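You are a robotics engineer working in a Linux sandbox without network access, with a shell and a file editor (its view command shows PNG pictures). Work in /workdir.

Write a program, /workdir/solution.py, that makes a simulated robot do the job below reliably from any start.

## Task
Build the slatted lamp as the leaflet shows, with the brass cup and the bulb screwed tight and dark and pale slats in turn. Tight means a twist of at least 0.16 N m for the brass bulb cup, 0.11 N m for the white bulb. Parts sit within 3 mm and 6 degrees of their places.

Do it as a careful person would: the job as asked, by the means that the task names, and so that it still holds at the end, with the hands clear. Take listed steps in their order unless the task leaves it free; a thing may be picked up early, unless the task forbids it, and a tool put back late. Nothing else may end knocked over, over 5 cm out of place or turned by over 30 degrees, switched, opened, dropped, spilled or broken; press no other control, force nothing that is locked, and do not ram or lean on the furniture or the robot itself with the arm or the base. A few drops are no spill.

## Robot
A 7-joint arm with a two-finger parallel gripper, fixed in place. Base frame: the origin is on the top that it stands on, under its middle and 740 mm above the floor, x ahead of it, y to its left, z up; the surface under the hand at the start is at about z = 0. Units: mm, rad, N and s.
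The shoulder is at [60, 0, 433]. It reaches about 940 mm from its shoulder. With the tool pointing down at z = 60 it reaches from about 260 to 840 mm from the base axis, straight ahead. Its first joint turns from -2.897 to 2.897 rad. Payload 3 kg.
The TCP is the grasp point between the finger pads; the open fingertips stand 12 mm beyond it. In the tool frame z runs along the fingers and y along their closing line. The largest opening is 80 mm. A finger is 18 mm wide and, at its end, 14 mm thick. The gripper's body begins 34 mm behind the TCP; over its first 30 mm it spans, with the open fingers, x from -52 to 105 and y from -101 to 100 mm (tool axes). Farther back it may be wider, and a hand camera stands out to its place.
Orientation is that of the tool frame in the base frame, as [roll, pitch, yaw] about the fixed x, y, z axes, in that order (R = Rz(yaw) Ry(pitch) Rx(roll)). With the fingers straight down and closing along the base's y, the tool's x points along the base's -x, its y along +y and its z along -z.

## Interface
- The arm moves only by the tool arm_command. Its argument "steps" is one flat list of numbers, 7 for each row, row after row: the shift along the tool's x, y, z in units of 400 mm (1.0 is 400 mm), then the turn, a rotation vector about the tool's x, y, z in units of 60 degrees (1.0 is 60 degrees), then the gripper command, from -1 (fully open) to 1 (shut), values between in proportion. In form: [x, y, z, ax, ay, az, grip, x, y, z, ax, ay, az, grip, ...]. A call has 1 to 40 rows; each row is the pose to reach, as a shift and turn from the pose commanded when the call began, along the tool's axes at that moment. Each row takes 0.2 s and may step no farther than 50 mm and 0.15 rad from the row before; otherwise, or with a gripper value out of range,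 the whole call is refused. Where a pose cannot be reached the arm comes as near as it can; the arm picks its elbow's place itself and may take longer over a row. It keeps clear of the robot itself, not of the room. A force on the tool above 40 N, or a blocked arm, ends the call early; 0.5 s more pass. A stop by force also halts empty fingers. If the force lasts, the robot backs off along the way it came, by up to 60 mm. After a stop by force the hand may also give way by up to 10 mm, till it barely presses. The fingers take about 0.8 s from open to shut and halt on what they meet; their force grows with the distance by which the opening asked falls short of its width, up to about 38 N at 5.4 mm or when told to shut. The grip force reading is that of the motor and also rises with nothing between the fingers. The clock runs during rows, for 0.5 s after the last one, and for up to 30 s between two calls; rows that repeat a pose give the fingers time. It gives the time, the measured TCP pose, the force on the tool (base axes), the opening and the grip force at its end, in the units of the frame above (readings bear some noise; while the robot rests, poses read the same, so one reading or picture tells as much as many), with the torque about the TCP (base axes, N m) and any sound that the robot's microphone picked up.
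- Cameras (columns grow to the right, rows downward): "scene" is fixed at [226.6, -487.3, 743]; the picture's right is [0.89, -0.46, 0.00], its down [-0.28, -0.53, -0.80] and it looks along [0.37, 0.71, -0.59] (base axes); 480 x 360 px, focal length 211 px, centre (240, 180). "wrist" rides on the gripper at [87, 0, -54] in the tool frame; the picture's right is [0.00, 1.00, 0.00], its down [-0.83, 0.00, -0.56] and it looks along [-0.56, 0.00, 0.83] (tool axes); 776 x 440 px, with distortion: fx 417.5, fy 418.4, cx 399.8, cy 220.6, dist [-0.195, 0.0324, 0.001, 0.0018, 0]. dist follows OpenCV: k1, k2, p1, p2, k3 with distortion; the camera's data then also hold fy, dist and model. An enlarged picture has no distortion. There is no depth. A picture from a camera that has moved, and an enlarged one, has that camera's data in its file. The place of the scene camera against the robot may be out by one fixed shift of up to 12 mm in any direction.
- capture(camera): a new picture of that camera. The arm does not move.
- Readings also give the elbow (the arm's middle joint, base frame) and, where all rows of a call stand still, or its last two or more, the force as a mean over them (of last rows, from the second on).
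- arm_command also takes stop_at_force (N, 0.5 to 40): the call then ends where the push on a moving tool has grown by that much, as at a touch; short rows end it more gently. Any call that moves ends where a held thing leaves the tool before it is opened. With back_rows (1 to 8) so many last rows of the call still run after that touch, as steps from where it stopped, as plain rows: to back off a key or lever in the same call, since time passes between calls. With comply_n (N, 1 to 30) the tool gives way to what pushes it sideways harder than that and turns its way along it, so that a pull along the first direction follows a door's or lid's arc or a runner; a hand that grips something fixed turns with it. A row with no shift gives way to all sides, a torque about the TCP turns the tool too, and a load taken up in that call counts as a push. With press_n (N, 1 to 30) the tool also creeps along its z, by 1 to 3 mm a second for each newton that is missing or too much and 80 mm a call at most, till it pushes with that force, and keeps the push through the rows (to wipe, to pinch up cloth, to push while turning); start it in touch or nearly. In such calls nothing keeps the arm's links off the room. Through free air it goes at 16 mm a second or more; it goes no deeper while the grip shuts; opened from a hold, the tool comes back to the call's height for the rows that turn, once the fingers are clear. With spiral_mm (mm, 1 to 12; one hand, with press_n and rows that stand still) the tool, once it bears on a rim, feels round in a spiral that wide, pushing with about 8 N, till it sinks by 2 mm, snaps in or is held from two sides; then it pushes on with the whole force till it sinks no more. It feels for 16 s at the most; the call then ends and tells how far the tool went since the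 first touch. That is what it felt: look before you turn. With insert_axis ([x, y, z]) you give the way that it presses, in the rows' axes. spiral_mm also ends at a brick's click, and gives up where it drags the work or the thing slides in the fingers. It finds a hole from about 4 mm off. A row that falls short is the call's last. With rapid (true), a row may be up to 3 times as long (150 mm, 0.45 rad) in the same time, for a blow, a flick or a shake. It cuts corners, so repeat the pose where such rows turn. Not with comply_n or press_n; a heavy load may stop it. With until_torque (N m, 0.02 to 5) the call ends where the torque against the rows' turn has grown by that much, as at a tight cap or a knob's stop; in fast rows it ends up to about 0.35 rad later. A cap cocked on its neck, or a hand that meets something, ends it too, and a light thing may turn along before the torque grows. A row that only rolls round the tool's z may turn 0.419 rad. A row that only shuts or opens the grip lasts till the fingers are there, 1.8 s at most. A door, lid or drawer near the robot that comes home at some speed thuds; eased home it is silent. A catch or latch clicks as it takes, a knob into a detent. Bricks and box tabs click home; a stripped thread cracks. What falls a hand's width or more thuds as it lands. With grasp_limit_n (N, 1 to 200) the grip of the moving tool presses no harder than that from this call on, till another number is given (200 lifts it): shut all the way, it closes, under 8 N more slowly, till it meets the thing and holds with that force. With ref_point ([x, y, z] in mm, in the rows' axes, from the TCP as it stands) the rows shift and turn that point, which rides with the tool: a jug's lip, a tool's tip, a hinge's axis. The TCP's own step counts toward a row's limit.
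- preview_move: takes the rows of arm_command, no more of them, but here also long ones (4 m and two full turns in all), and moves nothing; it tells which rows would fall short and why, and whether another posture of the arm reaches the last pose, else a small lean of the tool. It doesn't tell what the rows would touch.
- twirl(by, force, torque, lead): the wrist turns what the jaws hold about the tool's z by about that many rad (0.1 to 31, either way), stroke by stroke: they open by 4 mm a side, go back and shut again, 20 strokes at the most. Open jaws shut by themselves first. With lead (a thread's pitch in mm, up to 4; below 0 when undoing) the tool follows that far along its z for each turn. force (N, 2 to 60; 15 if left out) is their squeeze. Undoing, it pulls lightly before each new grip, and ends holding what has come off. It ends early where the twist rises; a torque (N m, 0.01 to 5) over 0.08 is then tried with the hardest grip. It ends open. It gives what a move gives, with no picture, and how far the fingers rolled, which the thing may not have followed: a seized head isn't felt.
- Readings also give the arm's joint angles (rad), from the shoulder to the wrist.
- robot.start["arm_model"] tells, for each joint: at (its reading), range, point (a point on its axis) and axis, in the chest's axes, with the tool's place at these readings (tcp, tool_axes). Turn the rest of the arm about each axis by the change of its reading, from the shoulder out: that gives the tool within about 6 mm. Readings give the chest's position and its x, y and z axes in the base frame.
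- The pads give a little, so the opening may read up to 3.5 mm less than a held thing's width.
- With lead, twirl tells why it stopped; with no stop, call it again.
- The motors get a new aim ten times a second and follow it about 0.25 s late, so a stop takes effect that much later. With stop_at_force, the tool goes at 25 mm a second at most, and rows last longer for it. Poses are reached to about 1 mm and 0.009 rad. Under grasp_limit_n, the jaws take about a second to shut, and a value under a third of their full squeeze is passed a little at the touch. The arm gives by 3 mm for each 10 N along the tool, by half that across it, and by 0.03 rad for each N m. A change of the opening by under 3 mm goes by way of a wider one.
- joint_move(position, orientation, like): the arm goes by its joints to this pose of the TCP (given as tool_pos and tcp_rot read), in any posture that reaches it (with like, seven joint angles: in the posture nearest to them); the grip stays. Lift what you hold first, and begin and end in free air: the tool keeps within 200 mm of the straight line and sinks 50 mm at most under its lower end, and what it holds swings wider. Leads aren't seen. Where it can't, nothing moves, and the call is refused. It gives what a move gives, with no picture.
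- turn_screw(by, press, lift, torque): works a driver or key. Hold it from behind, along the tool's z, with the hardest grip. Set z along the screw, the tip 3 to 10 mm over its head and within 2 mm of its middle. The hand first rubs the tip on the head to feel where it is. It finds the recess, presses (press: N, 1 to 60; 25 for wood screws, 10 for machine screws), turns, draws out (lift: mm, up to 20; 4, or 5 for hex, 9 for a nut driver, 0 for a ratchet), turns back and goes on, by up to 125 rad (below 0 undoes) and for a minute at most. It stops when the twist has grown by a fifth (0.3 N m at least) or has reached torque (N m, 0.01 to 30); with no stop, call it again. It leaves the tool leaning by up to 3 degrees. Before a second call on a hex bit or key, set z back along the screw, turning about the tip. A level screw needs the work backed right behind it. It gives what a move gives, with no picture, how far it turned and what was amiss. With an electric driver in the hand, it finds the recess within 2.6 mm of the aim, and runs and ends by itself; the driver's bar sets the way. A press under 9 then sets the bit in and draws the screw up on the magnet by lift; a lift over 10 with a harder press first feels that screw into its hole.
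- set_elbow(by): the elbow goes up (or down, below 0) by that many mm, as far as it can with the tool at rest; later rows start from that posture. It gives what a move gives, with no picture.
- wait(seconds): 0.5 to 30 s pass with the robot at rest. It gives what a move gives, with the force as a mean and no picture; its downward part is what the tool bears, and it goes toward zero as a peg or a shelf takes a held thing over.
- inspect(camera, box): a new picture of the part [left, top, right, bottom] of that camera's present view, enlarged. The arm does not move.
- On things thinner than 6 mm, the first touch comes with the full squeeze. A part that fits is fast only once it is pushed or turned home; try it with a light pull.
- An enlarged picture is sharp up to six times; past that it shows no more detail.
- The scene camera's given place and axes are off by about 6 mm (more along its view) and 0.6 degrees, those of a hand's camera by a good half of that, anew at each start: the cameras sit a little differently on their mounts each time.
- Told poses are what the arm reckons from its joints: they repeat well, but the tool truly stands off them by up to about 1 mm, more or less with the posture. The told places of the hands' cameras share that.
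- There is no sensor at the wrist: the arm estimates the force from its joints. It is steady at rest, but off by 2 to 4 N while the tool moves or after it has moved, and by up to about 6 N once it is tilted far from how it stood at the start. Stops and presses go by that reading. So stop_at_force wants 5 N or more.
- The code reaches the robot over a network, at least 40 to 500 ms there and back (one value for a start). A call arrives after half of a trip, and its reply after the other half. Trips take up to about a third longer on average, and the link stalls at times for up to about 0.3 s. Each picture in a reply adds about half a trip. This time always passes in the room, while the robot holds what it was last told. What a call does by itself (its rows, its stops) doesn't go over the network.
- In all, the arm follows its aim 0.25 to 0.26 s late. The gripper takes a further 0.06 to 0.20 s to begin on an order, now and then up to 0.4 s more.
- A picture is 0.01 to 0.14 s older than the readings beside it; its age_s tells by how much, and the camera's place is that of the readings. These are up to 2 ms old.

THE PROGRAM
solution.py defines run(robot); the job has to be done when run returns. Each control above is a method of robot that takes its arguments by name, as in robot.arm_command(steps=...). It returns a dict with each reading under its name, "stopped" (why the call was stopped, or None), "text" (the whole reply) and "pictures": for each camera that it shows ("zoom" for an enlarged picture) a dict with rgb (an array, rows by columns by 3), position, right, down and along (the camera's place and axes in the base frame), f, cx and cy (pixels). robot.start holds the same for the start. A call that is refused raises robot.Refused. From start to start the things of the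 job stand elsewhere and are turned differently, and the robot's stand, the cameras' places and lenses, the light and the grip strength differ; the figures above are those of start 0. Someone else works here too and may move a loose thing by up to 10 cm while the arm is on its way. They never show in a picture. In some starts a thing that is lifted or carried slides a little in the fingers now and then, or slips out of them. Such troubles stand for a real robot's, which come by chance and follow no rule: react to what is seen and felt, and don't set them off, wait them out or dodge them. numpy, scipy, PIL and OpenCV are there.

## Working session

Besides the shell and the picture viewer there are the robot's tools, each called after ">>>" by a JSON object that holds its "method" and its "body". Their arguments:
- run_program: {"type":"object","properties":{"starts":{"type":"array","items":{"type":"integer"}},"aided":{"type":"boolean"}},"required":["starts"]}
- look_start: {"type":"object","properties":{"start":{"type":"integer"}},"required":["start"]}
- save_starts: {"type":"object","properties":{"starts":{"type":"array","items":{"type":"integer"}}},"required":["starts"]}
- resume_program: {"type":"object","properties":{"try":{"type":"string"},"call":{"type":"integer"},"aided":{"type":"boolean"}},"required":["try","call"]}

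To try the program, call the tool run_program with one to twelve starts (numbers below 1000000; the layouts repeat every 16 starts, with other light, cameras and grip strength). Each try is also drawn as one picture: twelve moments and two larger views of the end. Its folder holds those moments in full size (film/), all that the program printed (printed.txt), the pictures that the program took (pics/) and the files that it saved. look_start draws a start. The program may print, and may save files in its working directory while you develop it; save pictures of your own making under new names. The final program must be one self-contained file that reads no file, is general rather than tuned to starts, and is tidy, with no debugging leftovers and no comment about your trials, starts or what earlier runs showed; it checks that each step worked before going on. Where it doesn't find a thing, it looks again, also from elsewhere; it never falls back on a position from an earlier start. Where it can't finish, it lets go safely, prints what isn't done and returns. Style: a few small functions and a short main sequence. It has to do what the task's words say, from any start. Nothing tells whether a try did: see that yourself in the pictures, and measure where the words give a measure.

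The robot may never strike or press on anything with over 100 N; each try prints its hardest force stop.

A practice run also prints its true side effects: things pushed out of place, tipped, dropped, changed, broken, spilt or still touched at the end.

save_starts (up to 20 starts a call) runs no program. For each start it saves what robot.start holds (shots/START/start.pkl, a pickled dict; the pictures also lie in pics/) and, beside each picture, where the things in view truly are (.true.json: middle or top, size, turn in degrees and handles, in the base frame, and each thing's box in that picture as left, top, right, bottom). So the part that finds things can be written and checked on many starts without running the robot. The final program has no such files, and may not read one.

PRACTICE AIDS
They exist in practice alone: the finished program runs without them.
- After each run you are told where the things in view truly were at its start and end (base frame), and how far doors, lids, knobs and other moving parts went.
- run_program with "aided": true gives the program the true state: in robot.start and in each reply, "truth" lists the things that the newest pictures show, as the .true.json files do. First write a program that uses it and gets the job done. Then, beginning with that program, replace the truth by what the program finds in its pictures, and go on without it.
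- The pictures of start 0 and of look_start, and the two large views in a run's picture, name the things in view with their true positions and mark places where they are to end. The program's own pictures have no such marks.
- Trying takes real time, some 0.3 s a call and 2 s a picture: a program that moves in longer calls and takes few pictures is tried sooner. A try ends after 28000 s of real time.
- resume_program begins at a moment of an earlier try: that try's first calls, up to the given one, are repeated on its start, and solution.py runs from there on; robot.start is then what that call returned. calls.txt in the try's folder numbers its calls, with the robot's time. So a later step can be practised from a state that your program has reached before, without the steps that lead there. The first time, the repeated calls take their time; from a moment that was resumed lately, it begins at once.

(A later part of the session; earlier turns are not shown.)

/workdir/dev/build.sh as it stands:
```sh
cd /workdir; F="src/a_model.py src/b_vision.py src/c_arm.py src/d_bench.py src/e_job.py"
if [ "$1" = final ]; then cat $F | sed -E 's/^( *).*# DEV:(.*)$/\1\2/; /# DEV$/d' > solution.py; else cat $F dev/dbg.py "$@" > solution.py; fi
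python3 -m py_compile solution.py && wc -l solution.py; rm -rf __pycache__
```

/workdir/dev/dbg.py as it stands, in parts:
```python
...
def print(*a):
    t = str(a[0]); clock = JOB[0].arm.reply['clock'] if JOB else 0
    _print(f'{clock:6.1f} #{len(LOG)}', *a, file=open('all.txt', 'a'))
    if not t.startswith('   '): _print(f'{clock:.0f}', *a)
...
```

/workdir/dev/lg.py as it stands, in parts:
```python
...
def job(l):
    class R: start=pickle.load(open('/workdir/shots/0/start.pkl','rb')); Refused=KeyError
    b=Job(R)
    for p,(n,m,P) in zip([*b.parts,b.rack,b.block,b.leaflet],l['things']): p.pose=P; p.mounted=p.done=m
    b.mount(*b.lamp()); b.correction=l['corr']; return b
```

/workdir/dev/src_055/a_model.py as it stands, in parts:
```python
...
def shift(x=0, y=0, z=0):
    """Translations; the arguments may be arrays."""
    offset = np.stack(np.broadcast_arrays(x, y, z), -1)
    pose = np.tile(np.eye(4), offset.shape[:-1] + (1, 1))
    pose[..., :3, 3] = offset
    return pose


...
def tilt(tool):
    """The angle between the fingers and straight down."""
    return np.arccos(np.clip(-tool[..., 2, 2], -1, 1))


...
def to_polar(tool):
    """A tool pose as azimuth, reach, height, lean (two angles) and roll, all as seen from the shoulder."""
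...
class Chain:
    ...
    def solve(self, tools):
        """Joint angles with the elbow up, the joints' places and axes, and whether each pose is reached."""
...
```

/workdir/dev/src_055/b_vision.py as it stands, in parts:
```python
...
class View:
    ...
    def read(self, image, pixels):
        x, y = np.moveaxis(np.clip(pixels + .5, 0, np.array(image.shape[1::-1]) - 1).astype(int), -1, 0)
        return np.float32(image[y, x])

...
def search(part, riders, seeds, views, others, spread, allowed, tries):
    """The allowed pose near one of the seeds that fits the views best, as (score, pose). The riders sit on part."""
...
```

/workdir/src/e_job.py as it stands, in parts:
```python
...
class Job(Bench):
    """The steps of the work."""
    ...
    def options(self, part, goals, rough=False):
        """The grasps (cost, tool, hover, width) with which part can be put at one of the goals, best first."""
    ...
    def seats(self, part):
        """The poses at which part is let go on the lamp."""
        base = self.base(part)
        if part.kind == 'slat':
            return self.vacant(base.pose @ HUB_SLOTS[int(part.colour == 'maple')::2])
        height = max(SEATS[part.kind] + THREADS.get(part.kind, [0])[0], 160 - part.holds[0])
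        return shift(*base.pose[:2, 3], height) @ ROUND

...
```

```bash
cd /workdir; cat > /tmp/t.py <<'E'
exec(open('/workdir/dev/lg.py').read())
import base64,re
blob=re.search(r'b64decode\("(.*?)"',open('/workdir/dev/res.py').read()).group(1)
T,corr,_=pickle.loads(base64.b64decode(blob))
j=job(dict(things=[(n,m,np.array(p)) for n,m,p in T],corr=np.array(corr)))
s=[p for p in j.slats if not p.done][0]
def show():
    for c,t,h,w in j.options(s,j.seats(s)):
        q=j.arm.chain.solve(t[None])[0][0]; print('  ',round(c,1),'tilt',round(np.degrees(tilt(t))),'roll',round(to_polar(t)[5],2),w,q)
show()
m=[p for p in j.slats if abs(p.pose[0,3]-810)<5 and not p.done][0]; m.pose=shift(-120)@m.pose; print('moved'); show()
m=[p for p in j.slats if abs(p.pose[0,3]-750)<5 and not p.done][0]; m.pose=shift(0,70)@m.pose; print('moved 2'); show()
E
python3 /tmp/t.py
```

```text
   9.9 tilt 24 roll 2.84 8 [ 0.33  1.35 -0.02  0.82 -0.21  0.58 -2.67]
   14.0 tilt 32 roll 2.84 8 [ 0.34  1.3  -0.06  0.98 -0.34  0.35 -2.51]
moved
   9.5 tilt 24 roll 2.84 8 [ 0.33  1.35 -0.02  0.82 -0.21  0.58 -2.67]
   11.9 tilt 32 roll 2.84 8 [ 0.34  1.3  -0.06  0.98 -0.34  0.35 -2.51]
   14.0 tilt 40 roll 2.84 8 [ 0.4   1.3  -0.19  1.05 -0.47  0.17 -2.3 ]
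   19.2 tilt 48 roll 2.84 8 [ 0.57  1.37 -0.48  1.09 -0.27 -0.02 -2.23]
moved 2
   9.0 tilt 24 roll -0.3 8 [ 0.33  1.35 -0.02  0.82 -0.21  0.58  0.48]
   9.5 tilt 24 roll 2.84 8 [ 0.33  1.35 -0.02  0.82 -0.21  0.58 -2.67]
   11.6 tilt 32 roll -0.3 8 [ 0.34  1.3  -0.06  0.98 -0.34  0.35  0.63]
   11.9 tilt 32 roll 2.84 8 [ 0.34  1.3  -0.06  0.98 -0.34  0.35 -2.51]
   14.0 tilt 40 roll 2.84 8 [ 0.4   1.3  -0.19  1.05 -0.47  0.17 -2.3 ]
   14.1 tilt 40 roll -0.3 8 [ 0.4   1.3  -0.19  1.05 -0.47  0.17  0.85]
   19.2 tilt 48 roll 2.84 8 [ 0.57  1.37 -0.48  1.09 -0.27 -0.02 -2.23]
   19.4 tilt 48 roll -0.3 8 [ 0.57  1.37 -0.48  1.09 -0.27 -0.02  0.92]
```

```bash
cd /workdir; sed -i 's/_n\[0\]>6/_n[0]>9/' dev/res.py; cat >> dev/res.py <<'E'
_opt=Job.options
def options(self,part,goals,rough=False):
    return [o for o in _opt(self,part,goals,rough) if rough or part.colour!='walnut' or to_polar(o[1])[5]<2]
Job.options=options
E
bash dev/build.sh dev/res.py
```

```text
1668 solution.py
```

>>> {"method": "resume_program", "body": {"try": "055_start316", "call": 363}}

```text
start 316: the program ran to its end; ended at 1008 s after 139 calls; force stops 0; side effects: none; picture: runs/058_start316/film.png
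truly, at the start (base frame, mm): weighted lamp foot middle [571.0, 189.0, 94.0], turned 0.0 degrees; walnut cone middle [367.0, 141.0, 14.0], turned -125.0 degrees; maple ball middle [439.0, 255.0, 20.0], turned -156.0 degrees; red disc middle [526.0, 334.0, 8.0], turned -1.0 degrees; cherry spool middle [301.0, 338.0, 16.0], turned 97.0 degrees; slotted hub middle [234.0, 84.0, 12.0], turned -64.0 degrees; walnut slat middle [690.0, 255.0, 62.0], turned 0.0 degrees; maple slat middle [810.0, 255.0, 62.0], turned 0.0 degrees; walnut slat middle [750.0, 325.0, 62.0], turned 0.0 degrees; maple slat middle [750.0, 255.0, 62.0], turned 0.0 degrees; walnut slat middle [870.0, 255.0, 62.0], turned 0.0 degrees; maple slat middle [690.0, 325.0, 62.0], turned 0.0 degrees; walnut slat middle [810.0, 325.0, 62.0], turned 0.0 degrees; maple slat middle [870.0, 325.0, 62.0], turned 0.0 degrees; brass bulb cup middle [632.0, 65.0, 24.0], turned 83.0 degrees; white bulb middle [426.0, 359.0, 40.0], turned -109.0 degrees
truly, at the end (base frame, mm): weighted lamp foot middle [474.0, -24.0, 94.0], turned -2.0 degrees; walnut cone middle [474.0, -24.0, 47.0], turned -148.0 degrees; maple ball middle [474.0, -23.0, 81.0], turned 162.0 degrees; red disc middle [474.0, -24.0, 109.0], turned -37.0 degrees; slotted hub middle [474.0, -24.0, 161.0], turned -91.0 degrees; walnut slat middle [473.0, -71.0, 207.0], turned -1.0 degrees; maple slat middle [690.0, 254.0, 62.0], turned 0.0 degrees; walnut slat middle [522.0, -25.0, 207.0], turned 89.0 degrees; maple slat middle [749.0, 325.0, 62.0], turned 0.0 degrees; walnut slat middle [426.0, -23.0, 207.0], turned -91.0 degrees; maple slat middle [690.0, 325.0, 62.0], turned 0.0 degrees; walnut slat middle [475.0, 24.0, 207.0], turned -1.0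 degrees; maple slat middle [870.0, 325.0, 62.0], turned 0.0 degrees; brass bulb cup middle [474.0, -24.0, 196.0], turned 64.0 degrees; white bulb middle [474.0, -24.0, 237.0], turned -153.0 degrees
828 the maple slat is not where it was
917 rough walnut slat False reach 762 tilt 0 w 17.7 0.1 q [ 0.3  1.1  0.3  1.1 -0.3  1.  -2.6]
917 rough walnut slat False reach 762 tilt 0 w 17.7 0.1 q [ 0.3  1.1  0.3  1.1 -0.3  1.  -2.6]
943 rough walnut slat True reach 849 tilt 32 w 7.8 21.0 q [ 0.3  1.3  0.   1.  -0.6  0.4 -2.3]
1007 harness end
1008 Not in place: maple slat, maple slat, maple slat, maple slat
```

```bash
cd /workdir; cut -c1-200 $(ls -d runs/05[7-9]_start316 | tail -1)/all.txt | grep -v "lamp\|base\|aim"; bash dev/build.sh final; diff solution.py dev/solution_055.py
```

```text
 828.1 #4    locate walnut slat 0.22 (array([870.3, 255.3,   4.6]), 0)
 828.1 #4 the maple slat is not where it was
 845.6 #8    locate maple slat 0.083 (array([749.3, 256.5,   5. ]), 8)
 845.6 #8    pick walnut slat False reach 817 tilt 9 w 21.7 0.0 q [ 0.   1.1  0.7  0.8 -0.7  1.3 -2.6]
 845.6 #8    pick walnut slat False reach 817 tilt 9 w 21.7 0.0 q [ 0.   1.1  0.7  0.8 -0.7  1.3 -2.6]
 857.5 #9    look maple slat 0.94 [-0.4  0.7  0. ]
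 862.2 #9    pick maple slat True reach 793 tilt 0 w 7.8 21.0 q [ 0.1  1.4  0.6  0.7 -0.6  1.2 -2.6]
 866.7 #10    hand maple slat [0.69, 0.36, 0.23, 0.1, 0.34, -0.02] [-0.4 -0.3  0.1] [-0.  -0.2 -0. ]
 867.9 #11    hand maple slat [0.65, 0.52] [-0.2 -0.3  0. ] [ 0.  -0.1  0. ]
 872.5 #11    stop stopped in row 14: touch; the commanded pose now lies on the row's lin None False [692.7, 255.0, 111.1] tilt 0 [1.0, 0.6, 1.5] 
 872.5 #11    lower (0, 0) -0.1 [1.0, 0.6, 1.5]
 874.5 #11    pick walnut slat False reach 681 tilt 0 w 16.7 0.1 q [-0.2  0.9  0.7  1.6 -0.7  0.9 -2.4]
 874.5 #11    pick walnut slat False reach 681 tilt 0 w 16.7 0.1 q [-0.2  0.9  0.7  1.6 -0.7  0.9 -2.4]
 880.2 #11    pick maple slat False reach 681 tilt 0 w 17.7 0.1 q [ 0.1  0.8  0.3  1.6 -0.3  0.7 -2.6]
 886.3 #12    look maple slat 0.91 [-0.2 -0.1  0. ]
 890.7 #12    pick maple slat True reach 731 tilt 8 w 7.8 21.6 q [ 0.1  1.   0.3  1.4 -0.2  0.7 -2.7]
 893.8 #13    hand maple slat [0.95, 0.52, 0.53, 0.34, 0.34, -0.09] [-0.6 -0.5 -0. ] [ 0.  -0.1  0. ]
 895.0 #14    hand maple slat [0.82, 0.47] [-0.9 -0.6 -0.2] [ 0.  -0.2 -0. ]
 901.2 #14    stop stopped in row 15: touch; the commanded pose now lies on the row's lin None False [750.7, 324.2, 109.2] tilt 0 [1.2, 1.0, 1.5] 
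 901.2 #14    lower (0, 0) -0.6 [1.2, 1.0, 1.5]
 909.5 #14    pick walnut slat False reach 762 tilt 0 w 17.7 0.1 q [ 0.3  1.1  0.3  1.1 -0.3  1.  -2.6]
 916.6 #14    pick walnut slat False reach 762 tilt 0 w 17.7 0.1 q [ 0.3  1.1  0.3  1.1 -0.3  1.  -2.6]
 916.6 #14    pick walnut slat False reach 762 tilt 0 w 17.7 0.1 q [ 0.3  1.1  0.3  1.1 -0.3  1.  -2.6]
 916.6 #14    pick maple slat False reach 762 tilt 0 w 17.7 0.1 q [ 0.3  1.1  0.3  1.1 -0.3  1.  -2.6]
 916.6 #14    pick maple slat False reach 762 tilt 0 w 17.7 0.1 q [ 0.3  1.1  0.3  1.1 -0.3  1.  -2.6]
 916.6 #14 rough walnut slat False reach 762 tilt 0 w 17.7 0.1 q [ 0.3  1.1  0.3  1.1 -0.3  1.  -2.6]
 916.6 #14 rough walnut slat False reach 762 tilt 0 w 17.7 0.1 q [ 0.3  1.1  0.3  1.1 -0.3  1.  -2.6]
 938.6 #15    look walnut slat 0.93 [-0.1 -0.7 -0. ]
 943.2 #15 rough walnut slat True reach 849 tilt 32 w 7.8 21.0 q [ 0.3  1.3  0.   1.  -0.6  0.4 -2.3]
 975.7 #19    locate walnut slat 0 False
 975.7 #19    locate walnut slat 0.287 (array([735.9,  55.1,  -0.2]), 1)
 975.7 #19    locate walnut slat 0.279 (array([735.9,  55.1,  -0.2]), 1)
 988.4 #20    look walnut slat 0.98 [-1.1 -0.  -0. ]
 993.3 #20    pick walnut slat True reach 679 tilt 1 w 7.8 21.1 q [ 0.1  0.9  0.   1.6 -0.   0.7 -0.7]
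 998.8 #21    hand walnut slat [1.0, 0.65, 0.55, 0.46, 0.43, 0.14] [0.6 0.5 0.4] [ 0.1 -0.   0. ]
1000.7 #22    hand walnut slat [1.0, 0.65] [0.9 0.5 0.6] [ 0.3 -0.   0. ]
1004.8 #22    stop stopped in row 14: touch; the commanded pose now lies on the row's lin None False [427.2, -22.9, 254.6] tilt 1 [0.2, 2.0, 1.4] 
1004.8 #22    lower (0, 0) 0.2 [0.2, 2.0, 1.4]
1006.8 #23    seat walnut slat 1.0 [-0.1 -0.2 -0. ]
1006.8 #23 harness end
1008.4 #23 Not in place: maple slat, maple slat, maple slat, maple slat
1580 solution.py
1483,1485c1483
<         remedies = [self.stand_up, self.turn_over, self.haul, self.clear_way, self.rake]
<         if all(not part.round and part.pose[2, 2] > .95 for part in parts):   # a rough grip is too weak for a slot
<             remedies = [self.stand_up, self.clear_way, self.haul]
---
>         remedies = self.stand_up, self.turn_over, self.haul, self.clear_way, self.rake
```

>>> {"method": "run_program", "body": {"starts": [332,348,364,325,326,327,328,329,330,331,333,334]}}

```text
start 332: the program ran to its end; ended at 1208 s after 523 calls; force stops 0; side effects: none; picture: runs/059_start332/film.png
truly, at the start (base frame, mm): weighted lamp foot middle [571.0, 189.0, 94.0], turned 0.0 degrees; walnut cone middle [367.0, 141.0, 14.0], turned -125.0 degrees; maple ball middle [439.0, 255.0, 20.0], turned -156.0 degrees; red disc middle [526.0, 334.0, 8.0], turned -1.0 degrees; cherry spool middle [301.0, 338.0, 16.0], turned 97.0 degrees; slotted hub middle [234.0, 84.0, 12.0], turned -64.0 degrees; walnut slat middle [690.0, 255.0, 62.0], turned 0.0 degrees; maple slat middle [810.0, 255.0, 62.0], turned 0.0 degrees; walnut slat middle [750.0, 325.0, 62.0], turned 0.0 degrees; maple slat middle [750.0, 255.0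, 62.0], turned 0.0 degrees; walnut slat middle [870.0, 255.0, 62.0], turned 0.0 degrees; maple slat middle [690.0, 325.0, 62.0], turned 0.0 degrees; walnut slat middle [810.0, 325.0, 62.0], turned 0.0 degrees; maple slat middle [870.0, 325.0, 62.0], turned 0.0 degrees; brass bulb cup middle [632.0, 65.0, 24.0], turned 83.0 degrees; white bulb middle [426.0, 359.0, 40.0], turned -109.0 degrees
truly, at the end (base frame, mm): weighted lamp foot middle [474.0, -23.0, 94.0], turned -9.0 degrees; walnut cone middle [474.0, -23.0, 47.0], turned -156.0 degrees; maple ball middle [474.0, -24.0, 81.0], turned 168.0 degrees; slotted hub middle [474.0, -23.0, 161.0], turned -99.0 degrees; walnut slat middle [466.0, -70.0, 207.0], turned -9.0 degrees; maple slat middle [502.0, -62.0, 207.0], turned 36.0 degrees; walnut slat middle [482.0, 24.0, 207.0], turned -9.0 degrees; maple slat middle [513.0, 5.0, 207.0], turned -54.0 degrees; walnut slat middle [521.0, -31.0, 207.0], turned -99.0 degrees; maple slat middle [445.0, 16.0, 207.0], turned 36.0 degrees; walnut slat middle [426.0, -15.0, 207.0], turned 81.0 degrees; maple slat middle [435.0, -52.0, 207.0], turned -54.0 degrees; brass bulb cup middle [474.0, -23.0, 196.0], turned 56.0 degrees; white bulb middle [474.0, -23.0, 237.0], turned -152.0 degrees
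the walnut slat has left the fingers
the maple slat is not where it was
the walnut slat is not where it was
the walnut slat is not where it was
The lamp is built.

start 348: the program ran to its end; ended at 902 s after 407 calls; force stops 0; side effects: none; picture: runs/059_start348/film.png
truly, at the start (base frame, mm): weighted lamp foot middle [571.0, 189.0, 94.0], turned 0.0 degrees; walnut cone middle [367.0, 141.0, 14.0], turned -125.0 degrees; maple ball middle [439.0, 255.0, 20.0], turned -156.0 degrees; red disc middle [526.0, 334.0, 8.0], turned -1.0 degrees; cherry spool middle [301.0, 338.0, 16.0], turned 97.0 degrees; slotted hub middle [234.0, 84.0, 12.0], turned -64.0 degrees; walnut slat middle [690.0, 255.0, 62.0], turned 0.0 degrees; maple slat middle [810.0, 255.0, 62.0], turned 0.0 degrees; walnut slat middle [750.0, 325.0, 62.0], turned 0.0 degrees; maple slat middle [750.0, 255.0, 62.0], turned 0.0 degrees; walnut slat middle [870.0, 255.0, 62.0], turned 0.0 degrees; maple slat middle [690.0, 325.0, 62.0], turned 0.0 degrees; walnut slat middle [810.0, 325.0, 62.0], turned 0.0 degrees; maple slat middle [870.0, 325.0, 62.0], turned 0.0 degrees; brass bulb cup middle [632.0, 65.0, 24.0], turned 83.0 degrees; white bulb middle [426.0, 359.0, 40.0], turned -109.0 degrees
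truly, at the end (base frame, mm): weighted lamp foot middle [449.0, -46.0, 94.0], turned -5.0 degrees; walnut cone middle [450.0, -46.0, 47.0], turned -152.0 degrees; maple ball middle [449.0, -46.0, 81.0], turned 153.0 degrees; slotted hub middle [449.0, -46.0, 161.0], turned -96.0 degrees; walnut slat middle [454.0, 2.0, 207.0], turned -5.0 degrees; maple slat middle [419.0, -8.0, 207.0], turned 39.0 degrees; walnut slat middle [445.0, -94.0, 207.0], turned -6.0 degrees; maple slat middle [487.0, -15.0, 207.0], turned -51.0 degrees; walnut slat middle [401.0, -41.0, 207.0], turned -96.0 degrees; maple slat middle [412.0, -77.0, 207.0], turned -51.0 degrees; walnut slat middle [497.0, -50.0, 207.0], turned 84.0 degrees; maple slat middle [480.0, -83.0, 207.0], turned -141.0 degrees; brass bulb cup middle [449.0, -46.0, 196.0], turned 46.0 degrees; white bulb middle [449.0, -46.0, 237.0], turned -149.0 degrees
The lamp is built.

start 364: the program ran to its end; ended at 819 s after 389 calls; force stops 1, the hardest at 40 N; side effects: none; picture: runs/059_start364/film.png
truly, at the start (base frame, mm): weighted lamp foot middle [571.0, 189.0, 94.0], turned 0.0 degrees; walnut cone middle [367.0, 141.0, 14.0], turned -125.0 degrees; maple ball middle [439.0, 255.0, 20.0], turned -156.0 degrees; red disc middle [526.0, 334.0, 8.0], turned -1.0 degrees; cherry spool middle [301.0, 338.0, 16.0], turned 97.0 degrees; slotted hub middle [234.0, 84.0, 12.0], turned -64.0 degrees; walnut slat middle [690.0, 255.0, 62.0], turned 0.0 degrees; maple slat middle [810.0, 255.0, 62.0], turned 0.0 degrees; walnut slat middle [750.0, 325.0, 62.0], turned 0.0 degrees; maple slat middle [750.0, 255.0, 62.0], turned 0.0 degrees; walnut slat middle [870.0, 255.0,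 62.0], turned 0.0 degrees; maple slat middle [690.0, 325.0, 62.0], turned 0.0 degrees; walnut slat middle [810.0, 325.0, 62.0], turned 0.0 degrees; maple slat middle [870.0, 325.0, 62.0], turned 0.0 degrees; brass bulb cup middle [632.0, 65.0, 24.0], turned 83.0 degrees; white bulb middle [426.0, 359.0, 40.0], turned -109.0 degrees
truly, at the end (base frame, mm): weighted lamp foot middle [474.0, -25.0, 94.0], turned -1.0 degrees; walnut cone middle [474.0, -25.0, 47.0], turned -170.0 degrees; maple ball middle [474.0, -25.0, 81.0], turned 159.0 degrees; slotted hub middle [475.0, -25.0, 161.0], turned -91.0 degrees; walnut slat middle [475.0, 23.0, 207.0], turned -1.0 degrees; maple slat middle [441.0, 9.0, 207.0], turned 44.0 degrees; walnut slat middle [474.0, -73.0, 207.0], turned -1.0 degrees; maple slat middle [509.0, 8.0, 207.0], turned -46.0 degrees; walnut slat middle [426.0, -25.0, 207.0], turned -91.0 degrees; maple slat middle [441.0, -59.0, 207.0], turned -46.0 degrees; walnut slat middle [522.0, -26.0, 207.0], turned 89.0 degrees; maple slat middle [508.0, -60.0, 207.0], turned -136.0 degrees; brass bulb cup middle [474.0, -25.0, 196.0], turned 60.0 degrees; white bulb middle [474.0, -25.0, 237.0], turned -147.0 degrees
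The lamp is built.

start 325: the program ran to its end; ended at 917 s after 469 calls; force stops 0; side effects: none; picture: runs/059_start325/film.png
truly, at the start (base frame, mm): weighted lamp foot middle [421.0, -234.0, 94.0], turned -85.0 degrees; walnut cone middle [559.0, -230.0, 14.0], turned 173.0 degrees; maple ball middle [615.0, -122.0, 20.0], turned 106.0 degrees; red disc middle [285.0, -208.0, 8.0], turned -107.0 degrees; cherry spool middle [691.0, -182.0, 16.0], turned 65.0 degrees; slotted hub middle [827.0, -351.0, 12.0], turned 82.0 degrees; walnut slat middle [260.0, -305.0, 62.0], turned 180.0 degrees; maple slat middle [140.0, -305.0, 62.0], turned 180.0 degrees; walnut slat middle [200.0, -375.0, 62.0], turned 180.0 degrees; maple slat middle [200.0, -305.0, 62.0], turned 180.0 degrees; walnut slat middle [80.0, -305.0, 62.0], turned 180.0 degrees; maple slat middle [260.0, -375.0, 62.0], turned 180.0 degrees; walnut slat middle [140.0, -375.0, 62.0], turned 180.0 degrees; maple slat middle [80.0, -375.0, 62.0], turned 180.0 degrees; brass bulb cup middle [313.0, -390.0, 24.0], turned 110.0 degrees; white bulb middle [550.0, -328.0, 40.0], turned -90.0 degrees
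truly, at the end (base frame, mm): weighted lamp foot middle [412.0, -226.0, 94.0], turned -129.0 degrees; walnut cone middle [412.0, -226.0, 47.0], turned 116.0 degrees; slotted hub middle [413.0, -226.0, 161.0], turned -137.0 degrees; walnut slat middle [377.0, -259.0, 207.0], turned 132.0 degrees; maple slat middle [365.0, -224.0, 207.0], turned -92.0 degrees; walnut slat middle [380.0, -191.0, 207.0], turned -137.0 degrees; maple slat middle [415.0, -178.0, 207.0], turned 178.0 degrees; walnut slat middle [448.0, -193.0, 207.0], turned 133.0 degrees; maple slat middle [412.0, -274.0, 207.0], turned 178.0 degrees; walnut slat middle [446.0, -261.0, 207.0], turned -137.0 degrees; maple slat middle [460.0, -227.0, 207.0], turned -92.0 degrees; brass bulb cup middle [412.0, -226.0, 196.0], turned 64.0 degrees; white bulb middle [412.0, -226.0, 237.0], turned -80.0 degrees
the maple ball has left the fingers
the oak foot is not where it was
The lamp is built.

start 326: the program ran to its end; ended at 763 s after 379 calls; force stops 0; side effects: none; picture: runs/059_start326/film.png
truly, at the start (base frame, mm): weighted lamp foot middle [375.0, 367.0, 94.0], turned -151.0 degrees; walnut cone middle [563.0, 65.0, 14.0], turned -39.0 degrees; maple ball middle [563.0, 305.0, 20.0], turned 4.0 degrees; red disc middle [467.0, 524.0, 8.0], turned 79.0 degrees; cherry spool middle [634.0, 273.0, 16.0], turned -154.0 degrees; slotted hub middle [712.0, 431.0, 12.0], turned 128.0 degrees; walnut slat middle [435.0, 145.0, 62.0], turned -135.0 degrees; maple slat middle [350.0, 60.0, 62.0], turned -135.0 degrees; walnut slat middle [442.0, 53.0, 62.0], turned -135.0 degrees; maple slat middle [392.0, 103.0, 62.0], turned -135.0 degrees; walnut slat middle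 [308.0, 18.0, 62.0], turned -135.0 degrees; maple slat middle [484.0, 96.0, 62.0], turned -135.0 degrees; walnut slat middle [400.0, 11.0, 62.0], turned -135.0 degrees; maple slat middle [357.0, -32.0, 62.0], turned -135.0 degrees; brass bulb cup middle [641.0, 90.0, 24.0], turned 155.0 degrees; white bulb middle [560.0, 582.0, 40.0], turned 131.0 degrees
truly, at the end (base frame, mm): weighted lamp foot middle [375.0, 367.0, 94.0], turned -151.0 degrees; walnut cone middle [375.0, 367.0, 47.0], turned -31.0 degrees; maple ball middle [375.0, 367.0, 81.0], turned 26.0 degrees; red disc middle [375.0, 367.0, 109.0], turned 74.0 degrees; slotted hub middle [375.0, 367.0, 161.0], turned 135.0 degrees; walnut slat middle [409.0, 333.0, 207.0], turned -135.0 degrees; maple slat middle [375.0, 319.0, 207.0], turned 180.0 degrees; walnut slat middle [341.0, 401.0, 207.0], turned -135.0 degrees; maple slat middle [423.0, 368.0, 207.0], turned -90.0 degrees; walnut slat middle [408.0, 401.0, 207.0], turned -45.0 degrees; maple slat middle [327.0, 368.0, 207.0], turned -90.0 degrees; walnut slat middle [340.0, 334.0, 207.0], turned -45.0 degrees; maple slat middle [375.0, 415.0, 207.0], turned 0.0 degrees; brass bulb cup middle [375.0, 367.0, 196.0], turned -180.0 degrees; white bulb middle [375.0, 367.0, 237.0], turned 143.0 degrees
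the cherry spool is not where it was
The lamp is built.

start 327: the program ran to its end; ended at 772 s after 352 calls; force stops 0; side effects: none; picture: runs/059_start327/film.png
truly, at the start (base frame, mm): weighted lamp foot middle [498.0, -275.0, 94.0], turned -175.0 degrees; walnut cone middle [304.0, -444.0, 14.0], turned 136.0 degrees; maple ball middle [522.0, -500.0, 20.0], turned -45.0 degrees; red disc middle [522.0, -147.0, 8.0], turned -54.0 degrees; cherry spool middle [356.0, -228.0, 16.0], turned 19.0 degrees; slotted hub middle [757.0, -180.0, 12.0], turned 138.0 degrees; walnut slat middle [310.0, -305.0, 62.0], turned 180.0 degrees; maple slat middle [190.0, -305.0, 62.0], turned 180.0 degrees; walnut slat middle [250.0, -375.0, 62.0], turned 180.0 degrees; maple slat middle [250.0, -305.0, 62.0], turned 180.0 degrees; walnut slat middle [130.0, -305.0, 62.0], turned 180.0 degrees; maple slat middle [310.0, -375.0, 62.0], turned 180.0 degrees; walnut slat middle [190.0, -375.0, 62.0], turned 180.0 degrees; maple slat middle [130.0, -375.0, 62.0], turned 180.0 degrees; brass bulb cup middle [331.0, -98.0, 24.0], turned 32.0 degrees; white bulb middle [612.0, -147.0, 40.0], turned -33.0 degrees
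truly, at the end (base frame, mm): weighted lamp foot middle [499.0, -276.0, 94.0], turned -176.0 degrees; walnut cone middle [499.0, -276.0, 47.0], turned 122.0 degrees; maple ball middle [499.0, -276.0, 81.0], turned -35.0 degrees; red disc middle [499.0, -276.0, 109.0], turned -66.0 degrees; slotted hub middle [499.0, -276.0, 161.0], turned 118.0 degrees; walnut slat middle [486.0, -322.0, 207.0], turned 163.0 degrees; maple slat middle [542.0, -253.0, 207.0], turned 119.0 degrees; walnut slat middle [545.0, -289.0, 207.0], turned -107.0 degrees; maple slat middle [457.0, -299.0, 207.0], turned 118.0 degrees; walnut slat middle [513.0, -230.0, 207.0], turned 163.0 degrees; maple slat middle [477.0, -233.0, 207.0], turned -152.0 degrees; walnut slat middle [453.0, -262.0, 207.0], turned -107.0 degrees; maple slat middle [522.0, -318.0, 207.0], turned -152.0 degrees; brass bulb cup middle [499.0, -276.0, 196.0], turned 4.0 degrees; white bulb middle [499.0, -276.0, 237.0], turned -47.0 degrees
The lamp is built.

start 328: the program ran to its end; ended at 786 s after 417 calls; force stops 0; side effects: none; picture: runs/059_start328/film.png
truly, at the start (base frame, mm): weighted lamp foot middle [353.0, -85.0, 94.0], turned 34.0 degrees; walnut cone middle [674.0, 43.0, 14.0], turned 164.0 degrees; maple ball middle [545.0, -238.0, 20.0], turned -108.0 degrees; red disc middle [711.0, -176.0, 8.0], turned 34.0 degrees; cherry spool middle [763.0, -285.0, 16.0], turned -39.0 degrees; slotted hub middle [852.0, -23.0, 12.0], turned -80.0 degrees; walnut slat middle [360.0, -205.0, 62.0], turned 180.0 degrees; maple slat middle [240.0, -205.0, 62.0], turned 180.0 degrees; walnut slat middle [300.0, -275.0, 62.0], turned 180.0 degrees; maple slat middle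 [300.0, -205.0, 62.0], turned 180.0 degrees; walnut slat middle [180.0, -205.0, 62.0], turned 180.0 degrees; maple slat middle [360.0, -275.0, 62.0], turned 180.0 degrees; walnut slat middle [240.0, -275.0, 62.0], turned 180.0 degrees; maple slat middle [180.0, -275.0, 62.0], turned 180.0 degrees; brass bulb cup middle [835.0, -200.0, 24.0], turned 133.0 degrees; white bulb middle [531.0, -120.0, 40.0], turned 101.0 degrees
truly, at the end (base frame, mm): weighted lamp foot middle [436.0, 53.0, 94.0], turned 27.0 degrees; walnut cone middle [436.0, 53.0, 47.0], turned 159.0 degrees; maple ball middle [436.0, 53.0, 81.0], turned -76.0 degrees; slotted hub middle [436.0, 53.0, 161.0], turned 26.0 degrees; walnut slat middle [416.0, 96.0, 207.0], turned -154.0 degrees; maple slat middle [420.0, 7.0, 207.0], turned 161.0 degrees; walnut slat middle [457.0, 10.0, 207.0], turned -155.0 degrees; maple slat middle [391.0, 69.0, 207.0], turned -109.0 degrees; walnut slat middle [393.0, 32.0, 207.0], turned 116.0 degrees; maple slat middle [482.0, 36.0, 207.0], turned -109.0 degrees; walnut slat middle [479.0, 74.0, 207.0], turned -65.0 degrees; maple slat middle [452.0, 98.0, 207.0], turned 160.0 degrees; brass bulb cup middle [436.0, 53.0, 196.0], turned -165.0 degrees; white bulb middle [436.0, 53.0, 237.0], turned 123.0 degrees
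The lamp is built.

start 329: the program ran to its end; ended at 956 s after 423 calls; force stops 0; side effects: none; picture: runs/059_start329/film.png
truly, at the start (base frame, mm): weighted lamp foot middle [492.0, 471.0, 94.0], turned 176.0 degrees; walnut cone middle [388.0, 65.0, 14.0], turned -121.0 degrees; maple ball middle [119.0, 287.0, 20.0], turned -67.0 degrees; red disc middle [497.0, 124.0, 8.0], turned 175.0 degrees; cherry spool middle [158.0, 66.0, 16.0], turned 3.0 degrees; slotted hub middle [-7.0, 283.0, 12.0], turned 108.0 degrees; walnut slat middle [540.0, 305.0, 62.0], turned 0.0 degrees; maple slat middle [660.0, 305.0, 62.0], turned 0.0 degrees; walnut slat middle [600.0, 375.0, 62.0], turned 0.0 degrees; maple slat middle [600.0, 305.0, 62.0], turned 0.0 degrees; walnut slat middle [720.0, 305.0, 62.0], turned 0.0 degrees; maple slat middle [540.0, 375.0, 62.0], turned 0.0 degrees; walnut slat middle [660.0, 375.0, 62.0], turned 0.0 degrees; maple slat middle [720.0, 375.0, 62.0], turned 0.0 degrees; brass bulb cup middle [346.0, 191.0, 24.0], turned 23.0 degrees; white bulb middle [376.0, 318.0, 40.0], turned 29.0 degrees
truly, at the end (base frame, mm): weighted lamp foot middle [492.0, 470.0, 94.0], turned 175.0 degrees; slotted hub middle [492.0, 470.0, 161.0], turned 44.0 degrees; walnut slat middle [526.0, 503.0, 207.0], turned 134.0 degrees; maple slat middle [493.0, 518.0, 207.0], turned -1.0 degrees; walnut slat middle [457.0, 437.0, 207.0], turned 134.0 degrees; maple slat middle [444.0, 471.0, 207.0], turned 89.0 degrees; walnut slat middle [459.0, 505.0, 207.0], turned 44.0 degrees; maple slat middle [541.0, 469.0, 207.0], turned 89.0 degrees; walnut slat middle [526.0, 436.0, 207.0], turned 44.0 degrees; maple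 slat middle [492.0, 422.0, 207.0], turned -1.0 degrees; brass bulb cup middle [492.0, 470.0, 196.0], turned 19.0 degrees; white bulb middle [492.0, 470.0, 237.0], turned 32.0 degrees
the maple slat has turned in the fingers
The lamp is built.

start 330: the program ran to its end; ended at 891 s after 395 calls; force stops 0; side effects: none; picture: runs/059_start330/film.png
truly, at the start (base frame, mm): weighted lamp foot middle [45.0, 369.0, 94.0], turned 129.0 degrees; walnut cone middle [117.0, 696.0, 14.0], turned 125.0 degrees; maple ball middle [325.0, 422.0, 20.0], turned -148.0 degrees; red disc middle [223.0, 405.0, 8.0], turned 174.0 degrees; cherry spool middle [187.0, 475.0, 16.0], turned 50.0 degrees; slotted hub middle [156.0, 818.0, 12.0], turned -172.0 degrees; walnut slat middle [205.0, 260.0, 62.0], turned -90.0 degrees; maple slat middle [205.0, 140.0, 62.0], turned -90.0 degrees; walnut slat middle [275.0, 200.0, 62.0], turned -90.0 degrees; maple slat middle [205.0, 200.0, 62.0], turned -90.0 degrees; walnut slat middle [205.0, 80.0, 62.0], turned -90.0 degrees; maple slat middle [275.0, 260.0, 62.0], turned -90.0 degrees; walnut slat middle [275.0, 140.0, 62.0], turned -90.0 degrees; maple slat middle [275.0, 80.0, 62.0], turned -90.0 degrees; brass bulb cup middle [400.0, 412.0, 24.0], turned -99.0 degrees; white bulb middle [69.0, 550.0, 40.0], turned -116.0 degrees
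truly, at the end (base frame, mm): weighted lamp foot middle [46.0, 367.0, 94.0], turned 125.0 degrees; walnut cone middle [46.0, 367.0, 47.0], turned 133.0 degrees; maple ball middle [45.0, 367.0, 81.0], turned -130.0 degrees; slotted hub middle [45.0, 367.0, 161.0], turned 29.0 degrees; walnut slat middle [88.0, 390.0, 207.0], turned -62.0 degrees; maple slat middle [32.0, 320.0, 207.0], turned -16.0 degrees; walnut slat middle [3.0, 344.0, 207.0], turned -61.0 degrees; maple slat middle [91.0, 353.0, 207.0], turned -107.0 degrees; walnut slat middle [68.0, 324.0, 207.0], turned -152.0 degrees; maple slat middle [59.0, 413.0, 207.0], turned -16.0 degrees; walnut slat middle [22.0, 408.0, 207.0], turned 28.0 degrees; maple slat middle [0.0, 380.0, 207.0], turned -107.0 degrees; brass bulb cup middle [46.0, 367.0, 196.0], turned -78.0 degrees; white bulb middle [46.0, 367.0, 237.0], turned -107.0 degrees
The lamp is built.

start 331: the program ran to its end; ended at 874 s after 390 calls; force stops 0; side effects: none; picture: runs/059_start331/film.png
truly, at the start (base frame, mm): weighted lamp foot middle [499.0, 216.0, 94.0], turned -125.0 degrees; walnut cone middle [681.0, 64.0, 14.0], turned 20.0 degrees; maple ball middle [577.0, 398.0, 20.0], turned 4.0 degrees; red disc middle [355.0, 105.0, 8.0], turned -133.0 degrees; cherry spool middle [560.0, 37.0, 16.0], turned -17.0 degrees; slotted hub middle [739.0, 254.0, 12.0], turned -131.0 degrees; walnut slat middle [435.0, -67.0, 62.0], turned -135.0 degrees; maple slat middle [350.0, -152.0, 62.0], turned -135.0 degrees; walnut slat middle [442.0, -159.0, 62.0], turned -135.0 degrees; maple slat middle [392.0, -110.0, 62.0], turned -135.0 degrees; walnut slat middle [308.0, -194.0, 62.0], turned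 -135.0 degrees; maple slat middle [484.0, -117.0, 62.0], turned -135.0 degrees; walnut slat middle [400.0, -201.0, 62.0], turned -135.0 degrees; maple slat middle [357.0, -244.0, 62.0], turned -135.0 degrees; brass bulb cup middle [838.0, 198.0, 24.0], turned -112.0 degrees; white bulb middle [668.0, -64.0, 40.0], turned 165.0 degrees
truly, at the end (base frame, mm): weighted lamp foot middle [499.0, 214.0, 94.0], turned -128.0 degrees; walnut cone middle [499.0, 215.0, 47.0], turned 39.0 degrees; maple ball middle [499.0, 214.0, 81.0], turned -14.0 degrees; slotted hub middle [499.0, 214.0, 161.0], turned -122.0 degrees; walnut slat middle [510.0, 168.0, 207.0], turned -167.0 degrees; maple slat middle [473.0, 173.0, 207.0], turned -32.0 degrees; walnut slat middle [453.0, 204.0, 207.0], turned -77.0 degrees; maple slat middle [459.0, 240.0, 207.0], turned -122.0 degrees; walnut slat middle [488.0, 261.0, 207.0], turned -167.0 degrees; maple slat middle [540.0, 189.0, 207.0], turned -123.0 degrees; walnut slat middle [546.0, 225.0, 207.0], turned -77.0 degrees; maple slat middle [525.0, 255.0, 207.0], turned -32.0 degrees; brass bulb cup middle [499.0, 214.0, 196.0], turned -115.0 degrees; white bulb middle [499.0, 214.0, 237.0], turned -169.0 degrees
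the walnut slat has left the fingers
The lamp is built.

start 333: the program ran to its end; ended at 782 s after 399 calls; force stops 0; side effects: none; picture: runs/059_start333/film.png
truly, at the start (base frame, mm): weighted lamp foot middle [369.0, -313.0, 94.0], turned -86.0 degrees; walnut cone middle [564.0, -261.0, 14.0], turned 94.0 degrees; maple ball middle [680.0, -264.0, 20.0], turned -144.0 degrees; red disc middle [375.0, -183.0, 8.0], turned 144.0 degrees; cherry spool middle [478.0, -34.0, 16.0], turned 26.0 degrees; slotted hub middle [622.0, -27.0, 12.0], turned -136.0 degrees; walnut slat middle [260.0, -255.0, 62.0], turned 180.0 degrees; maple slat middle [140.0, -255.0, 62.0], turned 180.0 degrees; walnut slat middle [200.0, -325.0, 62.0], turned 180.0 degrees; maple slat middle [200.0, -255.0, 62.0], turned 180.0 degrees; walnut slat middle [80.0, -255.0, 62.0], turned 180.0 degrees; maple slat middle [260.0, -325.0, 62.0], turned 180.0 degrees; walnut slat middle [140.0, -325.0, 62.0], turned 180.0 degrees; maple slat middle [80.0, -325.0, 62.0], turned 180.0 degrees; brass bulb cup middle [503.0, -127.0, 24.0], turned -174.0 degrees; white bulb middle [521.0, -426.0, 40.0], turned -13.0 degrees
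truly, at the end (base frame, mm): weighted lamp foot middle [368.0, -312.0, 94.0], turned -87.0 degrees; walnut cone middle [368.0, -311.0, 47.0], turned 91.0 degrees; maple ball middle [368.0, -312.0, 81.0], turned -171.0 degrees; red disc middle [368.0, -312.0, 109.0], turned 118.0 degrees; slotted hub middle [367.0, -312.0, 161.0], turned 166.0 degrees; walnut slat middle [327.0, -337.0, 207.0], turned 121.0 degrees; maple slat middle [379.0, -265.0, 207.0], turned 166.0 degrees; walnut slat middle [392.0, -353.0, 207.0], turned -149.0 degrees; maple slat middle [355.0, -358.0, 207.0], turned 166.0 degrees; walnut slat middle [408.0, -288.0, 207.0], turned -59.0 degrees; maple slat middle [321.0, -300.0, 207.0], turned -104.0 degrees; walnut slat middle [343.0, -270.0, 207.0], turned -149.0 degrees; maple slat middle [414.0, -323.0, 207.0], turned -105.0 degrees; brass bulb cup middle [368.0, -312.0, 196.0], turned 141.0 degrees; white bulb middle [368.0, -312.0, 237.0], turned -17.0 degrees
The lamp is built.

start 334: the program ran to its end; ended at 817 s after 389 calls; force stops 0; side effects: none; picture: runs/059_start334/film.png
truly, at the start (base frame, mm): weighted lamp foot middle [437.0, -128.0, 94.0], turned 89.0 degrees; walnut cone middle [379.0, -318.0, 14.0], turned 162.0 degrees; maple ball middle [696.0, -308.0, 20.0], turned 172.0 degrees; red disc middle [502.0, -373.0, 8.0], turned -13.0 degrees; cherry spool middle [626.0, -145.0, 16.0], turned 179.0 degrees; slotted hub middle [812.0, -155.0, 12.0], turned 106.0 degrees; walnut slat middle [310.0, -255.0, 62.0], turned 180.0 degrees; maple slat middle [190.0, -255.0, 62.0], turned 180.0 degrees; walnut slat middle [250.0, -325.0, 62.0], turned 180.0 degrees; maple slat middle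 [250.0, -255.0, 62.0], turned 180.0 degrees; walnut slat middle [130.0, -255.0, 62.0], turned 180.0 degrees; maple slat middle [310.0, -325.0, 62.0], turned 180.0 degrees; walnut slat middle [190.0, -325.0, 62.0], turned 180.0 degrees; maple slat middle [130.0, -325.0, 62.0], turned 180.0 degrees; brass bulb cup middle [246.0, -170.0, 24.0], turned -88.0 degrees; white bulb middle [346.0, -399.0, 40.0], turned 103.0 degrees
truly, at the end (base frame, mm): weighted lamp foot middle [436.0, -128.0, 94.0], turned 83.0 degrees; walnut cone middle [436.0, -128.0, 47.0], turned 173.0 degrees; maple ball middle [436.0, -128.0, 81.0], turned -178.0 degrees; red disc middle [436.0, -128.0, 109.0], turned 29.0 degrees; slotted hub middle [436.0, -128.0, 161.0], turned 99.0 degrees; walnut slat middle [483.0, -120.0, 207.0], turned -81.0 degrees; maple slat middle [464.0, -89.0, 207.0], turned 144.0 degrees; walnut slat middle [444.0, -175.0, 207.0], turned -171.0 degrees; maple slat middle [408.0, -166.0, 207.0], turned 144.0 degrees; walnut slat middle [389.0, -135.0, 207.0], turned -80.0 degrees; maple slat middle [398.0, -100.0, 207.0], turned -125.0 degrees; walnut slat middle [429.0, -80.0, 207.0], turned -170.0 degrees; maple slat middle [475.0, -155.0, 207.0], turned -126.0 degrees; brass bulb cup middle [436.0, -128.0, 196.0], turned -85.0 degrees; white bulb middle [436.0, -128.0, 237.0], turned 149.0 degrees
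the red disc is not where it was
The lamp is built.
```

```bash
cd /workdir && cmp solution.py runs/059_start332/solution.py && echo same && python3 -m py_compile solution.py && echo compiles && grep -n -i -E "DEV|truth|open\(" solution.py | head
```

```text
same
compiles
```

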